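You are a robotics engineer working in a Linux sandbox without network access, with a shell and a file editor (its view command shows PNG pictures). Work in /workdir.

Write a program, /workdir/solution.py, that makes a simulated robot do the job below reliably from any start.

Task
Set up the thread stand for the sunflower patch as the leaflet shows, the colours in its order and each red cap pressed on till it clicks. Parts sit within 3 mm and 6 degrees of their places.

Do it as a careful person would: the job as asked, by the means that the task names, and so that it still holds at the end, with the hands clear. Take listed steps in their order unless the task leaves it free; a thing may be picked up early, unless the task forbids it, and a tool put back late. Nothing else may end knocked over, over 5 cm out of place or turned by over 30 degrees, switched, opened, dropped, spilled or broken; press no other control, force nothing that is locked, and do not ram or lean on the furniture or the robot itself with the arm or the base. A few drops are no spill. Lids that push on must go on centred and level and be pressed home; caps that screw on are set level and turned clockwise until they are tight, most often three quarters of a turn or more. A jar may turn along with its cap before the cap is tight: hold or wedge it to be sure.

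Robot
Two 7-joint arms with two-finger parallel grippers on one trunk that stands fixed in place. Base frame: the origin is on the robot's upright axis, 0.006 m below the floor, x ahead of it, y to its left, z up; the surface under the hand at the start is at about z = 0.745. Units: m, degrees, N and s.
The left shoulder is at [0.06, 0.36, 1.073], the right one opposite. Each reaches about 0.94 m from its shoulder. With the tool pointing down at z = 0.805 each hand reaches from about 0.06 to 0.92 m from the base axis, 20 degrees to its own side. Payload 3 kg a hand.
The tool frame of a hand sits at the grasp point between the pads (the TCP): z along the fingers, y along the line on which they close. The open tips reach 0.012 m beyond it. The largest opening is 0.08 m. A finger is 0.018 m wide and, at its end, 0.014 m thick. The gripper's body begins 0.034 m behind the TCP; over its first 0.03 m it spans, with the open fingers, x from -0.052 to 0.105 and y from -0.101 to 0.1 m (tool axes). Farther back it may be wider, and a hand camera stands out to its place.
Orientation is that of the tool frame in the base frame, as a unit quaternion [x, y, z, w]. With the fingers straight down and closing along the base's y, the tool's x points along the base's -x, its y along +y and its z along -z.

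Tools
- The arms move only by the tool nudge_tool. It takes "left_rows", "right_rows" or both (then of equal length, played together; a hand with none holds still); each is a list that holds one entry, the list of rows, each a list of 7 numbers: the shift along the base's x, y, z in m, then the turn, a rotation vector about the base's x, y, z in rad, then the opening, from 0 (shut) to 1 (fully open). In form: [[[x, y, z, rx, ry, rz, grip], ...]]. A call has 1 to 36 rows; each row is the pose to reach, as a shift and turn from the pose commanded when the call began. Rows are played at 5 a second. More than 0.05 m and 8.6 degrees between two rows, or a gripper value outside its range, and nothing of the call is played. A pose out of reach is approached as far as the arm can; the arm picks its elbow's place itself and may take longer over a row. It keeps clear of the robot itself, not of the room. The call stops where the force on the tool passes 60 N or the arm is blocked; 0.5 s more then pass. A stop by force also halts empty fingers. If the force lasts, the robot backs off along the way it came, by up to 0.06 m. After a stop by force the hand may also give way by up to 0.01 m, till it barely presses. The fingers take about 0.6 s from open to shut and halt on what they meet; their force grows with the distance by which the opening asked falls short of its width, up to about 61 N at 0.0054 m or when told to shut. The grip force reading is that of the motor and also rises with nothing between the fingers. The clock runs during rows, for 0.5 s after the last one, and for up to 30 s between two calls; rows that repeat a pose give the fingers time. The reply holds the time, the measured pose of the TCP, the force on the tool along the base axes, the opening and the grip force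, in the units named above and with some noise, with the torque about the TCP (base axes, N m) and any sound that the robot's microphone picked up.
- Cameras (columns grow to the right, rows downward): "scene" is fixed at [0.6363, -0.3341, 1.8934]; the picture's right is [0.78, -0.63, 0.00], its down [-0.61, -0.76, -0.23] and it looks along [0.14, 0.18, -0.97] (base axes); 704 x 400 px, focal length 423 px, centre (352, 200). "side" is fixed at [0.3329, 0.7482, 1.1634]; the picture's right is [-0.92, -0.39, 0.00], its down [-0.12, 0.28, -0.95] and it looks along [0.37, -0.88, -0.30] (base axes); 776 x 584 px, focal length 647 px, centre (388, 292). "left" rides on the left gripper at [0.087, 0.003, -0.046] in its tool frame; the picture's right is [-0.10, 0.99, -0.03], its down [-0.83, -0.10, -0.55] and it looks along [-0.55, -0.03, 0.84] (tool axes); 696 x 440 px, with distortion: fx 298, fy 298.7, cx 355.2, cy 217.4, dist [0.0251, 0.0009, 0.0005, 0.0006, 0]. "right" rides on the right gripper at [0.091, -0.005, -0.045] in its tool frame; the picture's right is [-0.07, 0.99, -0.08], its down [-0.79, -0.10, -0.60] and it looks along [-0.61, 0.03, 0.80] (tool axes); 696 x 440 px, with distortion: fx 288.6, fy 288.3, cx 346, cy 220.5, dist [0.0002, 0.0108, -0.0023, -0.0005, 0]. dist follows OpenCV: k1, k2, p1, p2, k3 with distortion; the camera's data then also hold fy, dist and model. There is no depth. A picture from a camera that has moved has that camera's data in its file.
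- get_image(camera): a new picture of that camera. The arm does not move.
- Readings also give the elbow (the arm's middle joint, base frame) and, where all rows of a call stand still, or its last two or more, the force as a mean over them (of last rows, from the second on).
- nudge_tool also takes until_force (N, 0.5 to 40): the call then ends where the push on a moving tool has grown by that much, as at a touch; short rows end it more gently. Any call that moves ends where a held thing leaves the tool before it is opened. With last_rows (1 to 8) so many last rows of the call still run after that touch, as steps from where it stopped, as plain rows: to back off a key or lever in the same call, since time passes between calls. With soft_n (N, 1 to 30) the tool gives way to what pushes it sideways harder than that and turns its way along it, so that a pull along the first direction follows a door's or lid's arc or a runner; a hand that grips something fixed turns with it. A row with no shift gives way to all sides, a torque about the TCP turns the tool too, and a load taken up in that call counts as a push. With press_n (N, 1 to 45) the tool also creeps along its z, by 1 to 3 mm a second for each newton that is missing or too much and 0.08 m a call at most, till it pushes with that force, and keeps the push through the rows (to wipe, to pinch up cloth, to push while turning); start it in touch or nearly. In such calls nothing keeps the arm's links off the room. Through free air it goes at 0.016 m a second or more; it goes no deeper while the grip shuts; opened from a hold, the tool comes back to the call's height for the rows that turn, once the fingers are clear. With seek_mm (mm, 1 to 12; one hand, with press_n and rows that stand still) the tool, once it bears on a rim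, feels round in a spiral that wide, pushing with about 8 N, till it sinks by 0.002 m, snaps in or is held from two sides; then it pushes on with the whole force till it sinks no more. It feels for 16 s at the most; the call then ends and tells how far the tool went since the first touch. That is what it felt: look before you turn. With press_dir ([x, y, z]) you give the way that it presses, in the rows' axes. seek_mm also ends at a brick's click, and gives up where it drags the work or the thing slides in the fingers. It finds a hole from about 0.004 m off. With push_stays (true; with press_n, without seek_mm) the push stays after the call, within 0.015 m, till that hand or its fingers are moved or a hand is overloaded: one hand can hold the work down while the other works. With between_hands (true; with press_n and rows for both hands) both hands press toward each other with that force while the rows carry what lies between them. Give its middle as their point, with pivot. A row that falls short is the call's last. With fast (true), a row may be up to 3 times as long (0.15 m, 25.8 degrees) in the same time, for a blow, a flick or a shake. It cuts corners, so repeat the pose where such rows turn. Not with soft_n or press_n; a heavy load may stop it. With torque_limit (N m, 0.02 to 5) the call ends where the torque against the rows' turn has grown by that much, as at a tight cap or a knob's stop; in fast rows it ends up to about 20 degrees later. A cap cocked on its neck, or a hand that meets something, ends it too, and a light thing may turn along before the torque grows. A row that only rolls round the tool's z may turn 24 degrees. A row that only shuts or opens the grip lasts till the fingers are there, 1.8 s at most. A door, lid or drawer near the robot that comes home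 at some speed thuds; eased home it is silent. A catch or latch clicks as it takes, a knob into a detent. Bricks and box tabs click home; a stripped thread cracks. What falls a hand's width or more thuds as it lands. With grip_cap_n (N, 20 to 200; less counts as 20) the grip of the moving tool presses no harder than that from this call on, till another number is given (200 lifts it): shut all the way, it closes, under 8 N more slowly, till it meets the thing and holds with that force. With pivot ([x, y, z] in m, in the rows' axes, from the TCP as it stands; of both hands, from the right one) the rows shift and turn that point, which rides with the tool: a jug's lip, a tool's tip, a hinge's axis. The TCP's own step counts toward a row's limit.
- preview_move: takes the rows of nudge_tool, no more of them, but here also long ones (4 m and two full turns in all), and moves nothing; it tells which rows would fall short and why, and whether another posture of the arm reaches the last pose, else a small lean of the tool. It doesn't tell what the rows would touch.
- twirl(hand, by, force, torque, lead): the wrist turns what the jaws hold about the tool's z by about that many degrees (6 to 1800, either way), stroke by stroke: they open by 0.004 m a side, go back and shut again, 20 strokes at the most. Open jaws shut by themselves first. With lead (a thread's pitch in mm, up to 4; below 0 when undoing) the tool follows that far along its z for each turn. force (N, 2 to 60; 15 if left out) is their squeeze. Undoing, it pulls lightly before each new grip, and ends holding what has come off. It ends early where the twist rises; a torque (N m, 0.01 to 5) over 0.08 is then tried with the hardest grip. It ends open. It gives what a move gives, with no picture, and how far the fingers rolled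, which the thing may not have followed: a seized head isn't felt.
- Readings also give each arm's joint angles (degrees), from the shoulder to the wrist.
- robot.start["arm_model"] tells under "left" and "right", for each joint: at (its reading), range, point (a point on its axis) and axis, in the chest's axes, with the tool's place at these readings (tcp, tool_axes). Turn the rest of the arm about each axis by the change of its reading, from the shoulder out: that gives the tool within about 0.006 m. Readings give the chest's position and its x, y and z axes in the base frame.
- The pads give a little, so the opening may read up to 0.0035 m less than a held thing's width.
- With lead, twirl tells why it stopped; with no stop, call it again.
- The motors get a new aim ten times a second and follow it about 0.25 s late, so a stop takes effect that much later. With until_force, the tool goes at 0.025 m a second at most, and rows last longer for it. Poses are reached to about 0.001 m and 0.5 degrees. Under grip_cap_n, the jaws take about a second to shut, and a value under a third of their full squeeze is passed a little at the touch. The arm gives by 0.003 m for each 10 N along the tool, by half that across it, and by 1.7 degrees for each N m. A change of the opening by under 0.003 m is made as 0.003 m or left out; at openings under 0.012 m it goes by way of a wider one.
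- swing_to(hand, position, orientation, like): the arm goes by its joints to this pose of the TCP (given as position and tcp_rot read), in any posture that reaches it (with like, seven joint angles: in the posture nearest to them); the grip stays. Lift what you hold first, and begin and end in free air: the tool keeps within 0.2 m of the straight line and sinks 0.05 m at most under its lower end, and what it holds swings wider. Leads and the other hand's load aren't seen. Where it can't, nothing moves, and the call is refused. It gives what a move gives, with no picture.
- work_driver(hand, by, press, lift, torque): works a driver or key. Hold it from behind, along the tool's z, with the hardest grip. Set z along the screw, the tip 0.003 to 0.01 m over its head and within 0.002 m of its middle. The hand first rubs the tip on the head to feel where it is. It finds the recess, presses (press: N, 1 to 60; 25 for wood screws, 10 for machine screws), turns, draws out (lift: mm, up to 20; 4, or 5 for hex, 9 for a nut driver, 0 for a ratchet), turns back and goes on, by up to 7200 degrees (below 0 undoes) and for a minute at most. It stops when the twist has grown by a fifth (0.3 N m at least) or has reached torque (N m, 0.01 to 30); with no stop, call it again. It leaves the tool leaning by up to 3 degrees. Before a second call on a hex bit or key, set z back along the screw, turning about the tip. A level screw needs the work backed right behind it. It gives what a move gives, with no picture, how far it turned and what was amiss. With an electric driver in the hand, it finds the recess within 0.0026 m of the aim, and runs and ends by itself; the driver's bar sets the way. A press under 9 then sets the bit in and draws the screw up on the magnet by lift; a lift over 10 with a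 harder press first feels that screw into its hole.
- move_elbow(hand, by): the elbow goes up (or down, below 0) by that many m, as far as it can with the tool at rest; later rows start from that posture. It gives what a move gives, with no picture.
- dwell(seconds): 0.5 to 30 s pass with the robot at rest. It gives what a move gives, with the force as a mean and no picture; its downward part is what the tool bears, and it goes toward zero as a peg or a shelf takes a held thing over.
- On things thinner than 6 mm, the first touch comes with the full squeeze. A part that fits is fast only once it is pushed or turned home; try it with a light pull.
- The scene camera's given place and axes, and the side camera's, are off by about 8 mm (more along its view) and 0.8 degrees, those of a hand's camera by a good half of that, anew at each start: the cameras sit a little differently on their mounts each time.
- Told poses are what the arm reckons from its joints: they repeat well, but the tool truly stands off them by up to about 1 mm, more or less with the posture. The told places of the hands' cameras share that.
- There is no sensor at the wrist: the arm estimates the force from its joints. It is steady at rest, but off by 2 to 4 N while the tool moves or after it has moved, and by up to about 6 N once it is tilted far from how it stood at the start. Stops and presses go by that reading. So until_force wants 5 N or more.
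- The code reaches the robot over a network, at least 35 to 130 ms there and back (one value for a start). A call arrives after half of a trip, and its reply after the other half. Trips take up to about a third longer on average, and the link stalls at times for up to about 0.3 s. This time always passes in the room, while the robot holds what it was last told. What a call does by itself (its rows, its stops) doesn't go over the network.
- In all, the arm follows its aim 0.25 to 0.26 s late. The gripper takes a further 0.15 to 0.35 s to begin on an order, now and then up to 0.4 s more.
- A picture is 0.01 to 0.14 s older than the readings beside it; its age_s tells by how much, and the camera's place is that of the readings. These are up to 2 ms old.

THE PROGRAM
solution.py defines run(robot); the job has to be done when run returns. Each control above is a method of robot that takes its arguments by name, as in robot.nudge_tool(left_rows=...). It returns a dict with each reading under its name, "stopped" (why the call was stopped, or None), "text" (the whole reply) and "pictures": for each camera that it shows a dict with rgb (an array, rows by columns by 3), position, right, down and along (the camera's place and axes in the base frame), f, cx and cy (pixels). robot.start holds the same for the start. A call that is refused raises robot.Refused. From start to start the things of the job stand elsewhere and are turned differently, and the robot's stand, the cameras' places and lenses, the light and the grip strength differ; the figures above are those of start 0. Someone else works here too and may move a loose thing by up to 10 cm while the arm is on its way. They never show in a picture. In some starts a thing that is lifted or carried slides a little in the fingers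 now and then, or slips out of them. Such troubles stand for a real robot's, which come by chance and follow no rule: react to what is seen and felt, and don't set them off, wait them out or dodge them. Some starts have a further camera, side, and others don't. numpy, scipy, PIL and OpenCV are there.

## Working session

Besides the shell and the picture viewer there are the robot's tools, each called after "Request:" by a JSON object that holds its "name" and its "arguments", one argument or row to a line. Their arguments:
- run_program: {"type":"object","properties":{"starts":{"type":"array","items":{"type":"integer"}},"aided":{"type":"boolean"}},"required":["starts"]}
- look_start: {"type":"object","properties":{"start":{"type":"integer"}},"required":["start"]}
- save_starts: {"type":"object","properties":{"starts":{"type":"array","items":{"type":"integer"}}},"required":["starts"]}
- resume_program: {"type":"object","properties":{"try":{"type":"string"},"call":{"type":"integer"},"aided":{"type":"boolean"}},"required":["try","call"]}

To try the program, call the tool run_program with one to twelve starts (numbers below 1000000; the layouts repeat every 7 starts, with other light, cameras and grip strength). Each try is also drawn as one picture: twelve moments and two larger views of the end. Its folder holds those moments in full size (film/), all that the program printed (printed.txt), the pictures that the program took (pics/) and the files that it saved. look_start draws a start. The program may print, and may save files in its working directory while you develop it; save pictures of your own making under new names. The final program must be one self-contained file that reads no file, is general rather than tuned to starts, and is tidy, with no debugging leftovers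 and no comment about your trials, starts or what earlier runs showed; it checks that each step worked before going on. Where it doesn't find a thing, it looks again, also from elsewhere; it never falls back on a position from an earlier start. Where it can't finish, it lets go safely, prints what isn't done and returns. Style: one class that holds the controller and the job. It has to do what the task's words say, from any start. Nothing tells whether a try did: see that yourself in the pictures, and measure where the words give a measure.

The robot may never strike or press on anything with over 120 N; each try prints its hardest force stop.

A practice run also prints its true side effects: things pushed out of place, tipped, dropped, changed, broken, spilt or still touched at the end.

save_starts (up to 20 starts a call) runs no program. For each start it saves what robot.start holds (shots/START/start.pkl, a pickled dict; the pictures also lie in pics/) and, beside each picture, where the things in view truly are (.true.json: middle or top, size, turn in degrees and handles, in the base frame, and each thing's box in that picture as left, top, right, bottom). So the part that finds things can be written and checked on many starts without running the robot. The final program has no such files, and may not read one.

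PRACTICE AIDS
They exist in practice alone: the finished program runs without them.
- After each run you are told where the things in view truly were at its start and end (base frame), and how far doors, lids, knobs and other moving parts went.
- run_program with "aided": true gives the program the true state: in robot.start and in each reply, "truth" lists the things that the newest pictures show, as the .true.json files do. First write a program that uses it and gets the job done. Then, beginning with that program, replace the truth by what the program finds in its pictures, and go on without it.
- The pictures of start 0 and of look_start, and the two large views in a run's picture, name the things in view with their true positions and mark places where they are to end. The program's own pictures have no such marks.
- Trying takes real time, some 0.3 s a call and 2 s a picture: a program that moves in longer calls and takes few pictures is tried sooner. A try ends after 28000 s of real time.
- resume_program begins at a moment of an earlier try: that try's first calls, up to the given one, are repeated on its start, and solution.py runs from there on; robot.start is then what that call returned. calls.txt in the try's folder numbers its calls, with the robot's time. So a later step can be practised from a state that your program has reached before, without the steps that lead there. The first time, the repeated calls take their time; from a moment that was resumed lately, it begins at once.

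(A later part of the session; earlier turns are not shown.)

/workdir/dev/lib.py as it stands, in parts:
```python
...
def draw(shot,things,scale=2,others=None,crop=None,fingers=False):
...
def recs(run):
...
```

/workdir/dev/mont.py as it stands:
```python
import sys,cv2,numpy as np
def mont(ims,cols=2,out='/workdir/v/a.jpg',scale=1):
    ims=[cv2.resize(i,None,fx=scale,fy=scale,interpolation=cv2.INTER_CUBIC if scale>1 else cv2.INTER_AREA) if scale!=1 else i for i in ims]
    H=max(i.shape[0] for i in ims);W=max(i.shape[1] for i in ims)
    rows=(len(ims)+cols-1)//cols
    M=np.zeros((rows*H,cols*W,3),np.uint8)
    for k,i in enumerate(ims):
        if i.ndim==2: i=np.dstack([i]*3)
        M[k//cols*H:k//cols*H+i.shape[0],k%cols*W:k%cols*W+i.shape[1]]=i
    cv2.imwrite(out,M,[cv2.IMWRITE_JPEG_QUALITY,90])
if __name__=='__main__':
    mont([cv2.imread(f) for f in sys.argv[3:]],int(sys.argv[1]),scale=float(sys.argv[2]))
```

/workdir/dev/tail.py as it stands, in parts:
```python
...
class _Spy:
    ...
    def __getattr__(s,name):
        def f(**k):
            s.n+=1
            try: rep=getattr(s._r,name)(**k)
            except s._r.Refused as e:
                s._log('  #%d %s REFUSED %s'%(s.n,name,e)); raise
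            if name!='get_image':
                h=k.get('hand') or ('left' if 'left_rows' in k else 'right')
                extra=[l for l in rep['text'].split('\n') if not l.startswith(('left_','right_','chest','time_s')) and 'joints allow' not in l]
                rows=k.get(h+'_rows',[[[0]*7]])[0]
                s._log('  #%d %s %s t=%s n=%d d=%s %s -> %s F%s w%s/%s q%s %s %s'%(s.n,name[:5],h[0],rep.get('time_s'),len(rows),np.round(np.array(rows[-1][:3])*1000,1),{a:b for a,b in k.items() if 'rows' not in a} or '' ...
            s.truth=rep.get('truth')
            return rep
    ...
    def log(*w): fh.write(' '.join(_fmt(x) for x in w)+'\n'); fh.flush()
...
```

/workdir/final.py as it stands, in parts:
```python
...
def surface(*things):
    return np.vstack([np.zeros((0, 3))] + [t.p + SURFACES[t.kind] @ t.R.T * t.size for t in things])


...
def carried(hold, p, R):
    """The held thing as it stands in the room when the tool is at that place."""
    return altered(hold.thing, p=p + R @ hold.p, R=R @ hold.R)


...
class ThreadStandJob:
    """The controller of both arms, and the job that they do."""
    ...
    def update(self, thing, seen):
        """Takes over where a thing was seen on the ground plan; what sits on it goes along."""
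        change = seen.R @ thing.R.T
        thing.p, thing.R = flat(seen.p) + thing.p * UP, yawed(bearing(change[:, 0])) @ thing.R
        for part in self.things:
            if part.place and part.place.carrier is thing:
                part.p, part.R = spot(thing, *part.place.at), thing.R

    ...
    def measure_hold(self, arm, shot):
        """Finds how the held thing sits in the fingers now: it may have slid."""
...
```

Request:
{"name": "run_program", "arguments": {
  "starts": [2,5,6,8,9,11,12,14,15,17,18,19],
  "aided": true
}}

```text
start 2: the program ran to its end; ended at 498 s after 236 calls; force stops 1, the hardest at 60 N; side effects: none; picture: runs/008_start2/film.png
truly, at the start (base frame, m): thread stand base middle [0.782, -0.091, 0.787], turned -131.0 degrees; reel seat middle [0.56, -0.301, 0.743], turned -121.0 degrees; green embroidery reel middle [0.735, 0.117, 0.768], turned -63.0 degrees; reel seat middle [0.585, -0.384, 0.743], turned -112.0 degrees; brown embroidery reel middle [0.784, 0.249, 0.768], turned -90.0 degrees; reel seat middle [0.687, -0.334, 0.743], turned -87.0 degrees; blue embroidery reel middle [0.878, 0.091, 0.768], turned -92.0 degrees; reel seat middle [0.651, -0.442, 0.743], turned -101.0 degrees; yellow embroidery reel middle [0.924, 0.198, 0.768], turned -88.0 degrees; guide mast middle [0.848, -0.41, 0.822], turned 52.0 degrees; guide mast middle [0.848, -0.469, 0.822], turned 9.0 degrees; thread guide bar middle [0.624, -0.133, 0.744], turned -122.0 degrees; reel cap middle [0.839, -0.294, 0.744], turned -53.0 degrees; reel cap middle [0.76, -0.267, 0.744], turned -75.0 degrees; reel cap middle [0.634, -0.307, 0.744], turned -99.0 degrees; reel cap middle [0.715, -0.491, 0.744], turned -54.0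 degrees
truly, at the end (base frame, m): thread stand base middle [0.783, -0.091, 0.787], turned -131.0 degrees; reel seat middle [0.825, -0.01, 0.761], turned -102.0 degrees; green embroidery reel middle [0.825, -0.01, 0.797], turned -67.0 degrees; reel seat middle [0.746, -0.099, 0.761], turned -51.0 degrees; brown embroidery reel middle [0.786, -0.055, 0.797], turned -115.0 degrees; reel seat middle [0.785, -0.055, 0.761], turned -58.0 degrees; blue embroidery reel middle [0.746, -0.099, 0.797], turned -110.0 degrees; reel seat middle [0.708, -0.144, 0.761], turned -60.0 degrees; yellow embroidery reel middle [0.708, -0.144, 0.797], turned -108.0 degrees; guide mast middle [0.869, -0.046, 0.832], turned 91.0 degrees; guide mast middle [0.75, -0.183, 0.832], turned 28.0 degrees; thread guide bar middle [0.809, -0.115, 0.9], turned -131.0 degrees; reel cap middle [0.786, -0.055, 0.834], turned -22.0 degrees; reel cap middle [0.825, -0.01, 0.834], turned -74.0 degrees; reel cap middle [0.747, -0.099, 0.834], turned -105.0 degrees; reel cap middle [0.708, -0.144, 0.834], turned -7.0 degrees

start 5: the program ran to its end; ended at 496 s after 231 calls; force stops 0; side effects: none; picture: runs/008_start5/film.png
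truly, at the start (base frame, m): thread stand base middle [0.775, -0.109, 0.779], turned -103.0 degrees; reel seat middle [0.558, -0.302, 0.737], turned -107.0 degrees; brown embroidery reel middle [0.7, 0.214, 0.761], turned -75.0 degrees; reel seat middle [0.551, -0.415, 0.737], turned -101.0 degrees; yellow embroidery reel middle [0.826, 0.227, 0.761], turned -105.0 degrees; reel seat middle [0.633, -0.295, 0.737], turned -86.0 degrees; green embroidery reel middle [0.608, 0.067, 0.761], turned -75.0 degrees; reel seat middle [0.651, -0.402, 0.737], turned -109.0 degrees; blue embroidery reel middle [0.771, 0.076, 0.761], turned -74.0 degrees; guide mast middle [0.835, -0.383, 0.812], turned -90.0 degrees; guide mast middle [0.815, -0.437, 0.812], turned 15.0 degrees; thread guide bar middle [0.591, -0.126, 0.738], turned -101.0 degrees; reel cap middle [0.718, -0.282, 0.738], turned -73.0 degrees; reel cap middle [0.717, -0.339, 0.738], turned -77.0 degrees; reel cap middle [0.724, -0.41, 0.738], turned -127.0 degrees; reel cap middle [0.724, -0.503, 0.738], turned -122.0 degrees
truly, at the end (base frame, m): thread stand base middle [0.775, -0.109, 0.779], turned -103.0 degrees; reel seat middle [0.761, -0.077, 0.754], turned -76.0 degrees; brown embroidery reel middle [0.774, -0.022, 0.788], turned -125.0 degrees; reel seat middle [0.736, -0.187, 0.754], turned -30.0 degrees; yellow embroidery reel middle [0.762, -0.077, 0.788], turned -140.0 degrees; reel seat middle [0.774, -0.022, 0.754], turned -75.0 degrees; green embroidery reel middle [0.749, -0.132, 0.788], turned -156.0 degrees; reel seat middle [0.749, -0.132, 0.754], turned -80.0 degrees; blue embroidery reel middle [0.735, -0.186, 0.788], turned -40.0 degrees; guide mast middle [0.828, -0.033,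 0.822], turned -33.0 degrees; guide mast middle [0.788, -0.201, 0.822], turned 42.0 degrees; thread guide bar middle [0.808, -0.117, 0.886], turned -103.0 degrees; reel cap middle [0.775, -0.022, 0.824], turned -99.0 degrees; reel cap middle [0.762, -0.077, 0.824], turned -67.0 degrees; reel cap middle [0.749, -0.132, 0.824], turned -87.0 degrees; reel cap middle [0.736, -0.187, 0.824], turned -109.0 degrees

start 6: the program ran to its end; ended at 537 s after 252 calls; force stops 0; side effects: none; picture: runs/008_start6/film.png
truly, at the start (base frame, m): thread stand base middle [0.757, -0.036, 0.797], turned -105.0 degrees; reel seat middle [0.578, -0.272, 0.754], turned -94.0 degrees; yellow embroidery reel middle [0.937, 0.215, 0.778], turned -133.0 degrees; reel seat middle [0.569, -0.397, 0.754], turned -87.0 degrees; blue embroidery reel middle [0.849, 0.136, 0.778], turned -90.0 degrees; reel seat middle [0.688, -0.28, 0.754], turned -98.0 degrees; brown embroidery reel middle [0.617, 0.24, 0.778], turned -93.0 degrees; reel seat middle [0.636, -0.403, 0.754], turned -86.0 degrees; green embroidery reel middle [0.76, 0.216, 0.778], turned -117.0 degrees; guide mast middle [0.857, -0.256, 0.831], turned -146.0 degrees; guide mast middle [0.862, -0.313, 0.831], turned -177.0 degrees; thread guide bar middle [0.588, -0.081, 0.755], turned -99.0 degrees; reel cap middle [0.682, -0.21, 0.755], turned -121.0 degrees; reel cap middle [0.736, -0.215, 0.755], turned -143.0 degrees; reel cap middle [0.751, -0.36, 0.755], turned -130.0 degrees; reel cap middle [0.861, -0.38, 0.755], turned -93.0 degrees
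truly, at the end (base frame, m): thread stand base middle [0.757, -0.036, 0.797], turned -105.0 degrees; reel seat middle [0.759, 0.053, 0.771], turned -84.0 degrees; yellow embroidery reel middle [0.758, 0.053, 0.806], turned -163.0 degrees; reel seat middle [0.729, -0.057, 0.771], turned -59.0 degrees; blue embroidery reel middle [0.744, -0.002, 0.806], turned -63.0 degrees; reel seat middle [0.744, -0.002, 0.771], turned -58.0 degrees; brown embroidery reel middle [0.729, -0.057, 0.806], turned -68.0 degrees; reel seat middle [0.713, -0.113, 0.771], turned -35.0 degrees; green embroidery reel middle [0.713, -0.112, 0.806], turned -99.0 degrees; guide mast middle [0.813, 0.04, 0.84], turned -118.0 degrees; guide mast middle [0.766, -0.129, 0.84], turned -168.0 degrees; thread guide bar middle [0.789, -0.044, 0.905], turned 75.0 degrees; reel cap middle [0.759, 0.053, 0.842], turned -120.0 degrees; reel cap middle [0.744, -0.002, 0.842], turned -92.0 degrees; reel cap middle [0.729, -0.058, 0.842], turned -119.0 degrees; reel cap middle [0.714, -0.113, 0.842], turned -138.0 degrees

start 8: the program ran to its end; ended at 520 s after 254 calls; force stops 0; side effects: none; picture: runs/008_start8/film.png
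truly, at the start (base frame, m): thread stand base middle [0.768, 0.183, 0.78], turned -90.0 degrees; reel seat middle [0.584, 0.03, 0.736], turned -120.0 degrees; brown embroidery reel middle [0.716, 0.482, 0.761], turned -110.0 degrees; reel seat middle [0.626, -0.179, 0.736], turned -88.0 degrees; yellow embroidery reel middle [0.829, 0.418, 0.761], turned -65.0 degrees; reel seat middle [0.625, -0.058, 0.736], turned -65.0 degrees; green embroidery reel middle [0.594, 0.378, 0.761], turned -111.0 degrees; reel seat middle [0.72, -0.228, 0.736], turned -108.0 degrees; blue embroidery reel middle [0.717, 0.367, 0.761], turned -78.0 degrees; guide mast middle [0.856, -0.101, 0.814], turned 22.0 degrees; guide mast middle [0.876, -0.156, 0.814], turned 102.0 degrees; thread guide bar middle [0.59, 0.205, 0.737], turned -85.0 degrees; reel cap middle [0.737, -0.048, 0.737], turned -125.0 degrees; reel cap middle [0.742, 0.005, 0.737], turned -75.0 degrees; reel cap middle [0.796, -0.058, 0.737], turned -36.0 degrees; reel cap middle [0.785, -0.192, 0.737], turned -71.0 degrees
truly, at the end (base frame, m): thread stand base middle [0.768, 0.183, 0.78], turned -90.0 degrees; reel seat middle [0.747, 0.27, 0.754], turned -132.0 degrees; brown embroidery reel middle [0.746, 0.271, 0.789], turned -161.0 degrees; reel seat middle [0.746, 0.155, 0.754], turned -61.0 degrees; yellow embroidery reel middle [0.747, 0.212, 0.789], turned -35.0 degrees; reel seat middle [0.747, 0.212, 0.754], turned -46.0 degrees; green embroidery reel middle [0.746, 0.155, 0.789], turned -93.0 degrees; reel seat middle [0.747, 0.096, 0.754], turned -86.0 degrees; blue embroidery reel middle [0.746, 0.096, 0.789], turned -32.0 degrees; guide mast middle [0.802, 0.272, 0.824], turned 44.0 degrees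; guide mast middle [0.803, 0.094, 0.824], turned 123.0 degrees; thread guide bar middle [0.803, 0.183, 0.89], turned -90.0 degrees; reel cap middle [0.746, 0.212, 0.826], turned -130.0 degrees; reel cap middle [0.746, 0.27, 0.826], turned -118.0 degrees; reel cap middle [0.747, 0.154, 0.826], turned -32.0 degrees; reel cap middle [0.747, 0.096, 0.826], turned -59.0 degrees

start 9: the program ran to its end; ended at 260 s after 115 calls; force stops 0; side effects: none; picture: runs/008_start9/film.png
truly, at the start (base frame, m): thread stand base middle [0.782, -0.091, 0.787], turned -131.0 degrees; reel seat middle [0.56, -0.301, 0.743], turned -121.0 degrees; green embroidery reel middle [0.735, 0.117, 0.768], turned -63.0 degrees; reel seat middle [0.585, -0.384, 0.743], turned -112.0 degrees; brown embroidery reel middle [0.784, 0.249, 0.768], turned -90.0 degrees; reel seat middle [0.687, -0.334, 0.743], turned -87.0 degrees; blue embroidery reel middle [0.878, 0.091, 0.768], turned -92.0 degrees; reel seat middle [0.651, -0.442, 0.743], turned -101.0 degrees; yellow embroidery reel middle [0.924, 0.198, 0.768], turned -88.0 degrees; guide mast middle [0.848, -0.41, 0.822], turned 52.0 degrees; guide mast middle [0.848, -0.469, 0.822], turned 9.0 degrees; thread guide bar middle [0.624, -0.133, 0.744], turned -122.0 degrees; reel cap middle [0.839, -0.294, 0.744], turned -53.0 degrees; reel cap middle [0.76, -0.267, 0.744], turned -75.0 degrees; reel cap middle [0.634, -0.307, 0.744], turned -99.0 degrees; reel cap middle [0.715, -0.491, 0.744], turned -54.0 degrees
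truly, at the end (base frame, m): thread stand base middle [0.782, -0.091, 0.787], turned -131.0 degrees; reel seat middle [0.825, -0.01, 0.761], turned -97.0 degrees; green embroidery reel middle [0.825, -0.01, 0.797], turned -64.0 degrees; reel seat middle [0.747, -0.099, 0.761], turned -49.0 degrees; brown embroidery reel middle [0.774, 0.148, 0.756], turned -50.0 degrees; reel seat middle [0.786, -0.054, 0.761], turned -85.0 degrees; blue embroidery reel middle [0.878, 0.091, 0.768], turned -92.0 degrees; reel seat middle [0.708, -0.144, 0.761], turned -52.0 degrees; yellow embroidery reel middle [0.924, 0.198, 0.768], turned -88.0 degrees; guide mast middle [0.848, -0.41, 0.822], turned 52.0 degrees; guide mast middle [0.848, -0.469, 0.822], turned 9.0 degrees; thread guide bar middle [0.624, -0.133, 0.744], turned -122.0 degrees; reel cap middle [0.839, -0.294, 0.744], turned -53.0 degrees; reel cap middle [0.76, -0.267, 0.744], turned -75.0 degrees; reel cap middle [0.634, -0.307, 0.744], turned -99.0 degrees; reel cap middle [0.715, -0.491, 0.744], turned -54.0 degrees
    ~~~~~~~~~~~~~~~~~~^^^^^
  File "solution.py", line 1256, in still_holding
    self.find_again(thing)
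    ~~~~~~~~~~~~~~~^^^^^^^
  File "solution.py", line 1225, in find_again
    raise RuntimeError(f"a {thing.kind} was lost and not found again")
RuntimeError: a reel was lost and not found again

start 11: the program ran to its end; ended at 472 s after 221 calls; force stops 0; side effects: none; picture: runs/008_start11/film.png
truly, at the start (base frame, m): thread stand base middle [0.77, -0.036, 0.797], turned -87.0 degrees; reel seat middle [0.686, -0.215, 0.754], turned -117.0 degrees; yellow embroidery reel middle [0.867, 0.213, 0.778], turned -89.0 degrees; reel seat middle [0.579, -0.349, 0.754], turned -86.0 degrees; blue embroidery reel middle [0.677, 0.099, 0.778], turned -111.0 degrees; reel seat middle [0.614, -0.284, 0.754], turned -82.0 degrees; brown embroidery reel middle [0.787, 0.227, 0.778], turned -147.0 degrees; reel seat middle [0.643, -0.431, 0.754], turned -117.0 degrees; green embroidery reel middle [0.676, 0.202, 0.778], turned -115.0 degrees; guide mast middle [0.925, -0.332, 0.832], turned -145.0 degrees; guide mast middle [0.897, -0.383, 0.832], turned 105.0 degrees; thread guide bar middle [0.62, -0.091, 0.754], turned -79.0 degrees; reel cap middle [0.812, -0.262, 0.754], turned -136.0 degrees; reel cap middle [0.74, -0.256, 0.754], turned -67.0 degrees; reel cap middle [0.802, -0.407, 0.754], turned -120.0 degrees; reel cap middle [0.801, -0.469, 0.754], turned -90.0 degrees
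truly, at the end (base frame, m): thread stand base middle [0.77, -0.036, 0.797], turned -87.0 degrees; reel seat middle [0.745, 0.05, 0.771], turned -100.0 degrees; yellow embroidery reel middle [0.745, 0.05, 0.806], turned -143.0 degrees; reel seat middle [0.75, -0.066, 0.771], turned -34.0 degrees; blue embroidery reel middle [0.747, -0.008, 0.806], turned -76.0 degrees; reel seat middle [0.748, -0.007, 0.771], turned -46.0 degrees; brown embroidery reel middle [0.75, -0.066, 0.806], turned 152.0 degrees; reel seat middle [0.753, -0.124, 0.771], turned -63.0 degrees; green embroidery reel middle [0.753, -0.124, 0.806], turned -157.0 degrees; guide mast middle [0.92, 0.125, 0.754], turned 37.0 degrees; guide mast middle [0.897, -0.383, 0.832], turned 105.0 degrees; thread guide bar middle [0.62, -0.091, 0.754], turned -79.0 degrees; reel cap middle [0.747, -0.008, 0.843], turned -107.0 degrees; reel cap middle [0.745, 0.05, 0.843], turned -76.0 degrees; reel cap middle [0.75, -0.066, 0.843], turned -99.0 degrees; reel cap middle [0.752, -0.124, 0.843], turned -60.0 degrees
 guesses
    tone, length, width, z, fill = {
                                   ~
    ...<4 lines>...
        "block": (WOOD, KIT.block_x, KIT.block_y, KIT.block_h / 2, (0.6, 1)),
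        ~~~~~~~~~~~~~~~~~~~~~~~~~~~~~~~~~~~~~~~~~~~~~~~~~~~~~~~~~~~~~~~~~~~~~
    }[kind]
    ~^^^^^^
KeyError: 'mast'

start 12: the program ran to its end; ended at 501 s after 237 calls; force stops 0; side effects: none; picture: runs/008_start12/film.png
truly, at the start (base frame, m): thread stand base middle [0.775, -0.109, 0.779], turned -103.0 degrees; reel seat middle [0.559, -0.302, 0.737], turned -107.0 degrees; brown embroidery reel middle [0.7, 0.214, 0.761], turned -75.0 degrees; reel seat middle [0.551, -0.415, 0.737], turned -101.0 degrees; yellow embroidery reel middle [0.826, 0.227, 0.761], turned -105.0 degrees; reel seat middle [0.633, -0.295, 0.737], turned -86.0 degrees; green embroidery reel middle [0.608, 0.067, 0.761], turned -75.0 degrees; reel seat middle [0.651, -0.402, 0.737], turned -109.0 degrees; blue embroidery reel middle [0.771, 0.077, 0.761], turned -74.0 degrees; guide mast middle [0.835, -0.383, 0.812], turned -90.0 degrees; guide mast middle [0.815, -0.436, 0.812], turned 15.0 degrees; thread guide bar middle [0.591, -0.126, 0.738], turned -101.0 degrees; reel cap middle [0.718, -0.282, 0.738], turned -73.0 degrees; reel cap middle [0.717, -0.338, 0.738], turned -77.0 degrees; reel cap middle [0.725, -0.41, 0.738], turned -127.0 degrees; reel cap middle [0.725, -0.502, 0.738], turned -122.0 degrees
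truly, at the end (base frame, m): thread stand base middle [0.775, -0.109, 0.779], turned -103.0 degrees; reel seat middle [0.762, -0.076, 0.754], turned -72.0 degrees; brown embroidery reel middle [0.775, -0.021, 0.788], turned -127.0 degrees; reel seat middle [0.735, -0.187, 0.754], turned -46.0 degrees; yellow embroidery reel middle [0.762, -0.076, 0.788], turned -143.0 degrees; reel seat middle [0.775, -0.021, 0.754], turned -72.0 degrees; green embroidery reel middle [0.749, -0.132, 0.788], turned -159.0 degrees; reel seat middle [0.749, -0.131, 0.754], turned -86.0 degrees; blue embroidery reel middle [0.736, -0.186, 0.788], turned -39.0 degrees; guide mast middle [0.828, -0.032, 0.822], turned -33.0 degrees; guide mast middle [0.789, -0.201, 0.822], turned 42.0 degrees; thread guide bar middle [0.809, -0.116, 0.886], turned -103.0 degrees; reel cap middle [0.775, -0.022, 0.824], turned -98.0 degrees; reel cap middle [0.762, -0.077, 0.824], turned -70.0 degrees; reel cap middle [0.749, -0.132, 0.824], turned -88.0 degrees; reel cap middle [0.736, -0.187, 0.824], turned -100.0 degrees

start 14: the program ran to its end; ended at 480 s after 231 calls; force stops 0; side effects: none; picture: runs/008_start14/film.png
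truly, at the start (base frame, m): thread stand base middle [0.8, -0.06, 0.794], turned -123.0 degrees; reel seat middle [0.691, -0.264, 0.751], turned -146.0 degrees; brown embroidery reel middle [0.704, 0.26, 0.775], turned -133.0 degrees; reel seat middle [0.525, -0.393, 0.751], turned -112.0 degrees; yellow embroidery reel middle [0.897, 0.197, 0.775], turned -112.0 degrees; reel seat middle [0.585, -0.316, 0.751], turned -66.0 degrees; green embroidery reel middle [0.627, 0.025, 0.775], turned -105.0 degrees; reel seat middle [0.647, -0.369, 0.751], turned -87.0 degrees; blue embroidery reel middle [0.828, 0.132, 0.775], turned -98.0 degrees; guide mast middle [0.897, -0.375, 0.828], turned 45.0 degrees; guide mast middle [0.849, -0.408, 0.828], turned -57.0 degrees; thread guide bar middle [0.606, -0.115, 0.752], turned -126.0 degrees; reel cap middle [0.797, -0.26, 0.752], turned -107.0 degrees; reel cap middle [0.773, -0.302, 0.752], turned -133.0 degrees; reel cap middle [0.733, -0.396, 0.752], turned -105.0 degrees; reel cap middle [0.729, -0.488, 0.752], turned -87.0 degrees
truly, at the end (base frame, m): thread stand base middle [0.8, -0.06, 0.794], turned -123.0 degrees; reel seat middle [0.829, 0.024, 0.768], turned -116.0 degrees; brown embroidery reel middle [0.83, 0.023, 0.803], turned -174.0 degrees; reel seat middle [0.736, -0.121, 0.768], turned -58.0 degrees; yellow embroidery reel middle [0.799, -0.025, 0.803], turned -106.0 degrees; reel seat middle [0.798, -0.024, 0.768], turned -30.0 degrees; green embroidery reel middle [0.768, -0.073, 0.803], turned -76.0 degrees; reel seat middle [0.768, -0.072, 0.768], turned -48.0 degrees; blue embroidery reel middle [0.736, -0.122, 0.803], turned -68.0 degrees; guide mast middle [0.877, -0.005, 0.837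], turned 109.0 degrees; guide mast middle [0.782, -0.153, 0.837], turned -36.0 degrees; thread guide bar middle [0.83, -0.079, 0.903], turned -123.0 degrees; reel cap middle [0.829, 0.024, 0.839], turned -25.0 degrees; reel cap middle [0.798, -0.024, 0.839], turned -157.0 degrees; reel cap middle [0.767, -0.073, 0.839], turned -109.0 degrees; reel cap middle [0.736, -0.121, 0.839], turned -88.0 degrees

start 15: the program ran to its end; ended at 561 s after 261 calls; force stops 0; side effects: none; picture: runs/008_start15/film.png
truly, at the start (base frame, m): thread stand base middle [0.768, 0.183, 0.78], turned -90.0 degrees; reel seat middle [0.584, 0.03, 0.736], turned -120.0 degrees; brown embroidery reel middle [0.716, 0.482, 0.761], turned -110.0 degrees; reel seat middle [0.627, -0.178, 0.736], turned -88.0 degrees; yellow embroidery reel middle [0.829, 0.419, 0.761], turned -65.0 degrees; reel seat middle [0.625, -0.057, 0.736], turned -65.0 degrees; green embroidery reel middle [0.594, 0.378, 0.761], turned -111.0 degrees; reel seat middle [0.72, -0.228, 0.736], turned -108.0 degrees; blue embroidery reel middle [0.717, 0.367, 0.761], turned -78.0 degrees; guide mast middle [0.856, -0.101, 0.814], turned 22.0 degrees; guide mast middle [0.876, -0.155, 0.814], turned 102.0 degrees; thread guide bar middle [0.59, 0.205, 0.737], turned -85.0 degrees; reel cap middle [0.737, -0.047, 0.737], turned -125.0 degrees; reel cap middle [0.742, 0.005, 0.737], turned -75.0 degrees; reel cap middle [0.796, -0.058, 0.737], turned -36.0 degrees; reel cap middle [0.785, -0.192, 0.737], turned -71.0 degrees
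truly, at the end (base frame, m): thread stand base middle [0.768, 0.183, 0.78], turned -90.0 degrees; reel seat middle [0.747, 0.27, 0.754], turned -135.0 degrees; brown embroidery reel middle [0.746, 0.27, 0.789], turned -171.0 degrees; reel seat middle [0.746, 0.154, 0.754], turned -68.0 degrees; yellow embroidery reel middle [0.747, 0.212, 0.789], turned -42.0 degrees; reel seat middle [0.747, 0.211, 0.754], turned -47.0 degrees; green embroidery reel middle [0.747, 0.154, 0.789], turned -91.0 degrees; reel seat middle [0.747, 0.095, 0.754], turned -78.0 degrees; blue embroidery reel middle [0.747, 0.095, 0.789], turned -106.0 degrees; guide mast middle [0.803, 0.272, 0.824], turned 44.0 degrees; guide mast middle [0.803, 0.094, 0.824], turned 122.0 degrees; thread guide bar middle [0.803, 0.183, 0.89], turned -90.0 degrees; reel cap middle [0.747, 0.212, 0.826], turned -130.0 degrees; reel cap middle [0.746, 0.27, 0.826], turned -125.0 degrees; reel cap middle [0.747, 0.154, 0.826], turned -33.0 degrees; reel cap middle [0.747, 0.096, 0.826], turned -66.0 degrees

start 17: the program ran to its end; ended at 517 s after 251 calls; force stops 0; side effects: none; picture: runs/008_start17/film.png
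truly, at the start (base frame, m): thread stand base middle [0.808, -0.103, 0.786], turned -73.0 degrees; reel seat middle [0.538, -0.237, 0.741], turned -120.0 degrees; brown embroidery reel middle [0.646, 0.163, 0.767], turned -115.0 degrees; reel seat middle [0.538, -0.351, 0.741], turned -104.0 degrees; yellow embroidery reel middle [0.785, 0.186, 0.767], turned -57.0 degrees; reel seat middle [0.621, -0.356, 0.741], turned -90.0 degrees; blue embroidery reel middle [0.702, 0.121, 0.767], turned -134.0 degrees; reel seat middle [0.584, -0.428, 0.741], turned -93.0 degrees; green embroidery reel middle [0.615, 0.069, 0.767], turned -86.0 degrees; guide mast middle [0.866, -0.357, 0.822], turned -177.0 degrees; guide mast middle [0.883, -0.415, 0.822], turned 35.0 degrees; thread guide bar middle [0.652, -0.134, 0.742], turned -104.0 degrees; reel cap middle [0.741, -0.314, 0.742], turned -135.0 degrees; reel cap middle [0.687, -0.37, 0.742], turned -91.0 degrees; reel cap middle [0.695, -0.43, 0.742], turned -115.0 degrees; reel cap middle [0.724, -0.524, 0.742], turned -51.0 degrees
truly, at the end (base frame, m): thread stand base middle [0.827, -0.036, 0.786], turned -75.0 degrees; reel seat middle [0.782, 0.045, 0.759], turned -87.0 degrees; brown embroidery reel middle [0.782, 0.044, 0.796], turned -139.0 degrees; reel seat middle [0.798, -0.014, 0.759], turned -46.0 degrees; yellow embroidery reel middle [0.798, -0.014, 0.796], turned -138.0 degrees; reel seat middle [0.813, -0.071, 0.759], turned -37.0 degrees; blue embroidery reel middle [0.813, -0.072, 0.796], turned 179.0 degrees; reel seat middle [0.829, -0.129, 0.759], turned -51.0 degrees; green embroidery reel middle [0.829, -0.129, 0.796], turned -136.0 degrees; guide mast middle [0.868, -0.363, 0.822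], turned -175.0 degrees; guide mast middle [0.884, -0.415, 0.822], turned 35.0 degrees; thread guide bar middle [0.652, -0.134, 0.742], turned -104.0 degrees; reel cap middle [0.782, 0.044, 0.834], turned -106.0 degrees; reel cap middle [0.798, -0.013, 0.834], turned -38.0 degrees; reel cap middle [0.813, -0.071, 0.834], turned -68.0 degrees; reel cap middle [0.829, -0.129, 0.834], turned -3.0 degrees
 guesses
    tone, length, width, z, fill = {
                                   ~
    ...<4 lines>...
        "block": (WOOD, KIT.block_x, KIT.block_y, KIT.block_h / 2, (0.6, 1)),
        ~~~~~~~~~~~~~~~~~~~~~~~~~~~~~~~~~~~~~~~~~~~~~~~~~~~~~~~~~~~~~~~~~~~~~
    }[kind]
    ~^^^^^^
KeyError: 'mast'

start 18: the program ran to its end; ended at 606 s after 305 calls; force stops 0; side effects: none; picture: runs/008_start18/film.png
truly, at the start (base frame, m): thread stand base middle [0.77, -0.036, 0.797], turned -87.0 degrees; reel seat middle [0.686, -0.215, 0.754], turned -117.0 degrees; yellow embroidery reel middle [0.867, 0.214, 0.778], turned -89.0 degrees; reel seat middle [0.579, -0.348, 0.754], turned -86.0 degrees; blue embroidery reel middle [0.677, 0.1, 0.778], turned -111.0 degrees; reel seat middle [0.614, -0.284, 0.754], turned -82.0 degrees; brown embroidery reel middle [0.787, 0.228, 0.778], turned -147.0 degrees; reel seat middle [0.643, -0.431, 0.754], turned -117.0 degrees; green embroidery reel middle [0.676, 0.202, 0.778], turned -115.0 degrees; guide mast middle [0.925, -0.332, 0.832], turned -145.0 degrees; guide mast middle [0.897, -0.382, 0.832], turned 105.0 degrees; thread guide bar middle [0.62, -0.091, 0.754], turned -79.0 degrees; reel cap middle [0.812, -0.262, 0.754], turned -136.0 degrees; reel cap middle [0.74, -0.255, 0.754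], turned -67.0 degrees; reel cap middle [0.802, -0.407, 0.754], turned -120.0 degrees; reel cap middle [0.801, -0.469, 0.754], turned -90.0 degrees
truly, at the end (base frame, m): thread stand base middle [0.77, -0.036, 0.797], turned -87.0 degrees; reel seat middle [0.744, 0.05, 0.771], turned -137.0 degrees; yellow embroidery reel middle [0.744, 0.05, 0.806], turned -133.0 degrees; reel seat middle [0.75, -0.066, 0.771], turned -47.0 degrees; blue embroidery reel middle [0.747, -0.008, 0.806], turned -68.0 degrees; reel seat middle [0.747, -0.008, 0.771], turned -44.0 degrees; brown embroidery reel middle [0.75, -0.066, 0.806], turned -142.0 degrees; reel seat middle [0.753, -0.124, 0.771], turned -2.0 degrees; green embroidery reel middle [0.752, -0.124, 0.806], turned -157.0 degrees; guide mast middle [0.8, 0.055, 0.841], turned -102.0 degrees; guide mast middle [0.809, -0.123, 0.841], turned 117.0 degrees; thread guide bar middle [0.805, -0.035, 0.908], turned 93.0 degrees; reel cap middle [0.747, -0.008, 0.843], turned -141.0 degrees; reel cap middle [0.744, 0.05, 0.843], turned -76.0 degrees; reel cap middle [0.75, -0.066, 0.843], turned -98.0 degrees; reel cap middle [0.752, -0.124, 0.843], turned -57.0 degrees

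start 19: the program ran to its end; ended at 491 s after 339 calls; force stops 0; side effects: stand reel brown is still touched; picture: runs/008_start19/film.png
truly, at the start (base frame, m): thread stand base middle [0.775, -0.109, 0.779], turned -103.0 degrees; reel seat middle [0.559, -0.302, 0.737], turned -107.0 degrees; brown embroidery reel middle [0.7, 0.214, 0.761], turned -75.0 degrees; reel seat middle [0.551, -0.415, 0.737], turned -101.0 degrees; yellow embroidery reel middle [0.826, 0.227, 0.761], turned -105.0 degrees; reel seat middle [0.633, -0.295, 0.737], turned -86.0 degrees; green embroidery reel middle [0.608, 0.067, 0.761], turned -75.0 degrees; reel seat middle [0.651, -0.402, 0.737], turned -109.0 degrees; blue embroidery reel middle [0.771, 0.077, 0.761], turned -74.0 degrees; guide mast middle [0.835, -0.383, 0.812], turned -90.0 degrees; guide mast middle [0.815, -0.436, 0.812], turned 15.0 degrees; thread guide bar middle [0.591, -0.126, 0.738], turned -101.0 degrees; reel cap middle [0.718, -0.282, 0.738], turned -73.0 degrees; reel cap middle [0.717, -0.338, 0.738], turned -77.0 degrees; reel cap middle [0.725, -0.41, 0.738], turned -127.0 degrees; reel cap middle [0.725, -0.502, 0.738], turned -122.0 degrees
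truly, at the end (base frame, m): thread stand base middle [0.768, -0.104, 0.779], turned -99.0 degrees; reel seat middle [0.752, -0.073, 0.754], turned -79.0 degrees; brown embroidery reel middle [0.744, 0.146, 0.774], turned -112.0 degrees; reel seat middle [0.734, -0.184, 0.754], turned -26.0 degrees; yellow embroidery reel middle [0.826, 0.227, 0.761], turned -105.0 degrees; reel seat middle [0.761, -0.017, 0.754], turned -58.0 degrees; green embroidery reel middle [0.608, 0.067, 0.761], turned -75.0 degrees; reel seat middle [0.743, -0.129, 0.754], turned -79.0 degrees; blue embroidery reel middle [0.771, 0.077, 0.761], turned -74.0 degrees; guide mast middle [0.835, -0.383, 0.812], turned -90.0 degrees; guide mast middle [0.815, -0.436, 0.812], turned 15.0 degrees; thread guide bar middle [0.591, -0.126, 0.738], turned -101.0 degrees; reel cap middle [0.718, -0.282, 0.738], turned -73.0 degrees; reel cap middle [0.717, -0.338, 0.738], turned -77.0 degrees; reel cap middle [0.725, -0.41, 0.738], turned -127.0 degrees; reel cap middle [0.725, -0.502, 0.738], turned -122.0 degrees
ssemble()
    ~~~~~~~~~~~~~^^
  File "solution.py", line 1420, in assemble
    self.mount_all(kind)
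    ~~~~~~~~~~~~~~^^^^^^
  File "solution.py", line 1416, in mount_all
    raise RuntimeError(f"a {kind} could not be brought into its place")
RuntimeError: a reel could not be brought into its place
```

```bash
cd /workdir && cat > dev/odd.py <<'E'
# only the unusual events of runs
import sys,re,numpy as np
def nums(l): return [float(x) for x in re.findall(r'-?\d+\.?\d*(?:e-?\d+)?',l)]
for d in sys.argv[1:]:
    out=[];n=0;plan=''
    for l in open(d+'/log.txt'):
        l=l.rstrip()
        if l.startswith('  #'):
            n=l.split()[0]
            m=re.search(r'q\[[-0-9, ]*\] (.*)$',l); t=m.group(1).strip() if m else ''
            if 'REFUSED' in l: out.append(l[:160])
            elif t and 'force on the tool changed' not in t and t!="['heard: snap']": out.append(n+' '+t[:70]+('..'+t[-40:] if len(t)>110 else t[70:]))
            elif 'heard' in t and 'snap' not in t: out.append(n+' '+t[-30:])
            continue
        l=re.sub(r'^\[\d+\] ','',l); w=l.split(); k=w[0] if w else ''; v=nums(l)
        f=lambda a:','.join('%.0f'%x for x in a)
        if k=='hold':
            if np.linalg.norm(v[:3])>2.6 or np.linalg.norm(v[3:6])>2.5 or v[-2]<0.55: out.append(f'{n} hold {w[1]} d{f(v[:3])} r{f(v[3:6])} s{v[-2]:.2f}')
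        elif k=='measure':
            if np.linalg.norm(v[:3])>2.6 or v[-2]<0.5 and v[-1]>0.5: out.append(f'{n} meas {w[1]} d{f(v[:3])} s{v[-2]:.2f}/{v[-1]:.1f}')
        elif k=='down':
            if v[0]>4: out.append(f'{n} miss {v[0]:.0f}/{v[1]:.0f}')
        elif k=='placed':
            if np.linalg.norm(v[:3])>3.5 or v[-2]<0.6: out.append(f'{n} placed {w[1]} d{f(v[:3])} s{v[-2]:.2f}/{v[-1]:.1f}')
        elif k=='gripped':
            if not .8<v[0]/v[1]<1.07: out.append(f'{n} grip {w[1]} {v[0]:.0f}')
        elif k=='pressed':
            if 'False' in l: out.append(n+' NOCLICK')
        elif k=='plan':
            if 'STOP' in l or v[1]>3: out.append(f'{n} plan {w[1]} {w[3][0]} c{v[1]:.1f} h{v[5]:.0f} p{v[6]:.0f}'+' STOP'*('STOP' in l))
        elif k in('stock','above','table','reel','leaflet','calibrated','candidate','cpu','File','Traceback') or l.startswith(' '): pass
        else: out.append(n+' '+re.sub(r' +',' ',re.sub(r'(\.\d\d\d)\d+',r'\1',l))[:110])
    print('==',d.split('/')[-1],' | '.join(out if len(out)<45 else out[:32]+['...']+out[-10:]))
E
python3 dev/odd.py runs/008_*
```

```text
== 008_start11 #80 hold reel d-0,-0,0 r0,-0,0 s0.53 | #206 hold mast d-25,-5,16 r0,-11,0 s0.65 | #209 hold mast d-0,-1,-5 r0,-0,0 s0.84 | #217 placed mast d0,0,1 s0.36/1.0 | #221 KeyError: 'mast' | #221 
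== 008_start12 #153 placed cap d1,-0,4 s1.00/1.0
== 008_start14 #85 placed reel d0,-0,-0 s0.51/0.6
== 008_start15 #135 placed cap d1,0,4 s1.00/1.0 | #154 placed cap d1,0,3 s0.98/1.0 | #184 grip cap 0 | #188 meas cap d1,-2,0 s0.00/1.0 | #190 found again cap [ 0.784 -0.191 0.729] [ 0.721 -0.162 0.729] 0.000 | #209 plan mast r c0.2 h0 p35 STOP
== 008_start17 #44 meas stand d1,2,-0 s0.06/0.9 | #48 found again stand [ 0.808 -0.103 0.735] [ 0.826 -0.036 0.734] 0.000 | #86 stopped in row 7 (right hand): the held thing left the tool; the comma..commanded pose is now the measured one'] | #87 hold seat d-0,0,0 r-0,-0,-0 s0.00 | #91 found again stand [ 0.826 -0.037 0.734] [ 0.826 -0.037 0.735] 0.000 | #92 LOST seat [ 0.830 -0.13 0.875 15.450 28.067 0.169 ] | #105 found again seat [ 0.829 -0.130 0.735] [ 0.598 -0.421 0.735] 0.000 | #246 stopped in row 5 (right hand): the held thing left the tool; the comma..commanded pose is now the measured one'] | #246 LOST mast [ 0.865 -0.358 0.993 -19.932 35.349 0.064] | #251 KeyError: 'mast' | #251 
== 008_start18 #29 stopped in row 8 (left hand): the held thing left the tool; the comman..commanded pose is now the measured one'] | #29 LOST seat [ 0.693 -0.182 0.904 -21.365 28.024 0.104] | #35 found again seat [ 0.693 -0.182 0.747] [ 0.686 -0.216 0.747] 0.000 | #54 hold seat d-1,0,-0 r0,-5,0 s0.86 | #79 stopped in row 14 (right hand): the held thing left the tool; the comm..commanded pose is now the measured one'] | #79 LOST seat [ 0.713 -0.266 0.903 -12.809 28.195 -0.098] | #84 found again seat [ 0.713 -0.266 0.747] [ 0.709 -0.301 0.747] 0.000 | #140 hold reel d1,-0,1 r-0,-0,-0 s0.27 | #142 miss 69/70 | #145 hold reel d0,-0,-0 r-0,0,-0 s0.27 | #147 miss 68/70 | #150 hold reel d0,-0,-0 r-0,0,-0 s0.27 | #152 miss 67/70 | #155 hold reel d0,-0,-0 r0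,0,0 s0.26 | #157 miss 65/70 | #160 hold reel d9,-7,-4 r0,12,0 s0.51 | #211 placed cap d0,0,4 s1.00/1.0 | #224 stopped in row 11 (right hand): the held thing left the tool; the comm..commanded pose is now the measured one'] | #224 LOST cap [ 0.787 -0.299 0.892 -13.991 28.355 -0.021] | #229 found again cap [ 0.787 -0.299 0.747] [ 0.785 -0.331 0.747] 0.000
== 008_start19 #79 hold reel d-5,2,-12 r0,-0,0 s0.68 | #83 miss 55/68 | #86 hold reel d-4,1,15 r0,-9,0 s0.67 | #88 hold reel d-9,4,1 r0,-9,0 s1.00 | #92 miss 69/68 | #97 miss 65/68 | #102 miss 65/68 | #107 miss 65/68 | #112 miss 65/68 | #117 miss 14/68 | #120 meas stand d-0,5,-1 s0.43/0.5 | #134 found again stand [ 0.775 -0.108 0.732] [ 0.767 -0.104 0.732] 0.000 | #138 miss 65/68 | #143 miss 65/68 | #148 miss 65/68 | #153 miss 65/68 | #158 miss 65/68 | #163 miss 6/0 | #168 miss 6/0 | #173 miss 6/0 | #178 miss 6/0 | #183 miss 6/0 | #188 miss 6/0 | #193 miss 5/0 | #198 miss 6/0 | #203 miss 6/0 | #208 miss 6/0 | #213 miss 5/0 | #218 miss 5/0 | #223 miss 5/0 | #228 miss 5/0 | #233 miss 5/0 | ... | #303 miss 5/0 | #308 miss 5/0 | #313 miss 5/0 | #318 miss 5/0 | #323 miss 5/0 | #328 miss 5/0 | #333 miss 5/0 | #338 miss 5/0 | #339 RuntimeError: a reel could not be brought into its place | #339 
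== 008_start2 #153 placed cap d0,0,3 s0.97/1.0 | #172 placed cap d1,-0,4 s0.95/1.0 | #177 stopped in row 3 (right hand): the force on the tool passed its limit ..commanded pose is now the measured one'] | #178 ['stops so far: 1, the hardest at 60 N'] | #179 ['stops so far: 1, the hardest at 60 N'] | #180 ['stops so far: 1, the hardest at 60 N'] | #182 ['stops so far: 1, the hardest at 60 N'] | #183 ['stops so far: 1, the hardest at 60 N'] | #184 ['stops so far: 1, the hardest at 60 N'] | #185 ['stops so far: 1, the hardest at 60 N'] | #187 ['stops so far: 1, the hardest at 60 N'] | #189 ['stops so far: 1, the hardest at 60 N'] | #190 ['stops so far: 1, the hardest at 60 N'] | #191 placed cap d0,0,3 s0.97/1.0 | #192 ['stops so far: 1, the hardest at 60 N'] | #193 ['stops so far: 1, the hardest at 60 N'] | #195 ['stops so far: 1, the hardest at 60 N'] | #196 ['stops so far: 1, the hardest at 60 N'] | #197 ['heard: snap', 'stops so far: 1, the hardest at 60 N'] | #198 ['stops so far: 1, the hardest at 60 N'] | #199 ['stops so far: 1, the hardest at 60 N'] | #200 ['stops so far: 1, the hardest at 60 N'] | #202 ['stops so far: 1, the hardest at 60 N'] | #203 ['stops so far: 1, the hardest at 60 N'] | #204 ['stops so far: 1, the hardest at 60 N'] | #205 ['stops so far: 1, the hardest at 60 N'] | #207 ['stops so far: 1, the hardest at 60 N'] | #208 ['stops so far: 1, the hardest at 60 N'] | #209 ['stops so far: 1, the hardest at 60 N'] | #210 ['stops so far: 1, the hardest at 60 N'] | #212 ['stops so far: 1, the hardest at 60 N'] | #214 ['stops so far: 1, the hardest at 60 N'] | ... | #226 ['stops so far: 1, the hardest at 60 N'] | #227 ['stops so far: 1, the hardest at 60 N'] | #228 ['stops so far: 1, the hardest at 60 N'] | #229 ['stops so far: 1, the hardest at 60 N'] | #230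 hold bar d0,0,-0 r0,0,0 s0.51 | #231 ['stops so far: 1, the hardest at 60 N'] | #232 ['stops so far: 1, the hardest at 60 N'] | #233 ['stops so far: 1, the hardest at 60 N'] | #234 ['stops so far: 1, the hardest at 60 N'] | #236 ['stops so far: 1, the hardest at 60 N']
== 008_start5 
== 008_start6 #50 meas seat d2,-1,0 s0.05/1.0 | #52 found again seat [ 0.568 -0.397 0.748] [ 0.589 -0.322 0.748] 0.000 | #137 placed cap d0,-0,4 s0.98/1.0 | #171 hold cap d-0,0,-0 r-0,-10,-0 s1.00 | #213 hold mast d-17,-2,7 r-0,-8,-0 s0.64 | #215 hold mast d5,2,0 r0,2,0 s0.49 | #217 miss 26/21 | #220 hold mast d12,0,-8 r-0,7,-0 s0.83 | #222 hold mast d1,0,0 r0,0,0 s0.52 | #239 placed mast d0,-0,4 s0.81/0.8
== 008_start8 #30 hold seat d0,-0,3 r-0,-9,-0 s0.86 | #34 miss 29/80 | #92 placed reel d0,0,2 s0.60/0.8 | #159 placed cap d1,-0,3 s1.00/1.0 | #177 placed cap d1,0,4 s1.00/1.0 | #202 plan mast r c0.2 h0 p35 STOP | #248 hold bar d0,1,1 r-0,1,-0 s0.54
== 008_start9 #38 meas seat d2,2,0 s0.01/1.0 | #40 found again seat [ 0.686 -0.333 0.737 ] [ 0.681 -0.258 0.736] 0.000 | #95 stopped in row 12 (left hand): the held thing left the tool; the comma..commanded pose is now the measured one'] | #96 hold reel d-4,-2,-10 r0,5,-0 s0.16 | #97 LOST reel [ 0.791 -0.062 0.911 -40.960 14.833 0.020] | #115 RuntimeError: a reel was lost and not found again | #115 
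```

```bash
cd /workdir && sed -i "s/and 'joints allow' not in l\]/and 'joints allow' not in l and 'stops so far' not in l]/" dev/tail.py && cat > dev/held.py <<'E'
import sys; sys.path.insert(0,'dev')
from lib import *
ims=[]; cache={}
for a in sys.argv[1:]:
    run,n=a.split(':'); R=cache.setdefault(run,None) or {r.n:r for r in recs(run)}; cache[run]=R; r=R[int(n)]
    arm=[a for a in r.arms if a.hand==r.shot.hand][0]; s=r.shot
    job=ThreadStandJob.__new__(ThreadStandJob); vars(job).update(r.state); job.note=lambda *w:print(a,*w)
    if arm.held:
        job.measure_hold(arm,s); t=carried(arm.held,s.p,s.R); mid=surface(t).mean(0)
        if r.truth:
            T=min([x for x in r.truth if x['name'].endswith(t.kind)],key=lambda x:np.linalg.norm(x['centre']-mid)); print('   ',{k:v for k,v in T.items() if k not in('name','box','boxes')},mid)
    im=draw(s,[t] if arm.held else [],1.25)[:,190:680]; cv2.putText(im,a,(5,20),0,.6,(0,255,255)); ims.append(im)
mont(ims,3,scale=.95)
E
python3 dev/held.py 008_start11:206 008_start11:209 008_start6:215 008_start18:140 008_start19:79 008_start19:94
```

```text
008_start11:206 hold mast [-25.1289  -4.8811  16.0407] [  0.0767 -11.3563   0.1314] 0.5027854382045686 0.649814772605896 1.0
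    {'centre': [0.8, 0.055, 0.884], 'size': [0.012, 0.012, 0.151], 'yaw': -103.0, 'tilt': 0, 'foot_top_z': [0.809, 0.96]} [0.7922 0.0536 0.9014]
008_start11:209 hold mast [-0.1718 -0.9115 -4.6623] [ 0.0119 -0.3401  0.0317] 0.5294107988145617 0.8380952380952381 1.0
    {'centre': [0.802, 0.066, 0.872], 'size': [0.012, 0.012, 0.151], 'yaw': -23.0, 'tilt': 11, 'foot_top_z': [0.796, 0.947]} [0.8025 0.0554 0.8823]
008_start6:215 hold mast [4.9275 1.6979 0.2218] [0.2556 1.9978 0.1732] 0.49056603773584906 0.49056603773584906 0.5520833333333334
    {'centre': [0.819, 0.041, 0.877], 'size': [0.011, 0.011, 0.149], 'yaw': -116.0, 'tilt': 8, 'foot_top_z': [0.803, 0.952]} [0.8139 0.041  0.8852]
008_start18:140 hold reel [ 0.7769 -0.4288  0.6272] [-0.0081 -0.0141 -0.0029] 0.27032136105860116 0.27032136105860116 0.7592592592592593
    {'centre': [0.759, -0.129, 0.891], 'size': [0.039, 0.037, 0.06], 'yaw': -158.0, 'tilt': 19, 'foot_top_z': [0.854, 0.928]} [ 0.7532 -0.1244  0.8981]
008_start19:79 hold reel [ -4.5969   1.8574 -12.0673] [ 0.0349 -0.4906  0.0238] 0.5863624663352967 0.678357780976729 0.46226415094339623
    {'centre': [0.775, -0.023, 0.878], 'size': [0.038, 0.036, 0.058], 'yaw': -122.0, 'tilt': 0, 'foot_top_z': [0.848, 0.907]} [ 0.77   -0.0205  0.8667]Traceback (most recent call last):
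  File "/workdir/dev/held.py", line 5, in <module>
    run,n=a.split(':'); R=cache.setdefault(run,None) or {r.n:r for r in recs(run)}; cache[run]=R; r=R[int(n)]
                                                                                                    ~^^^^^^^^
KeyError: 94
```

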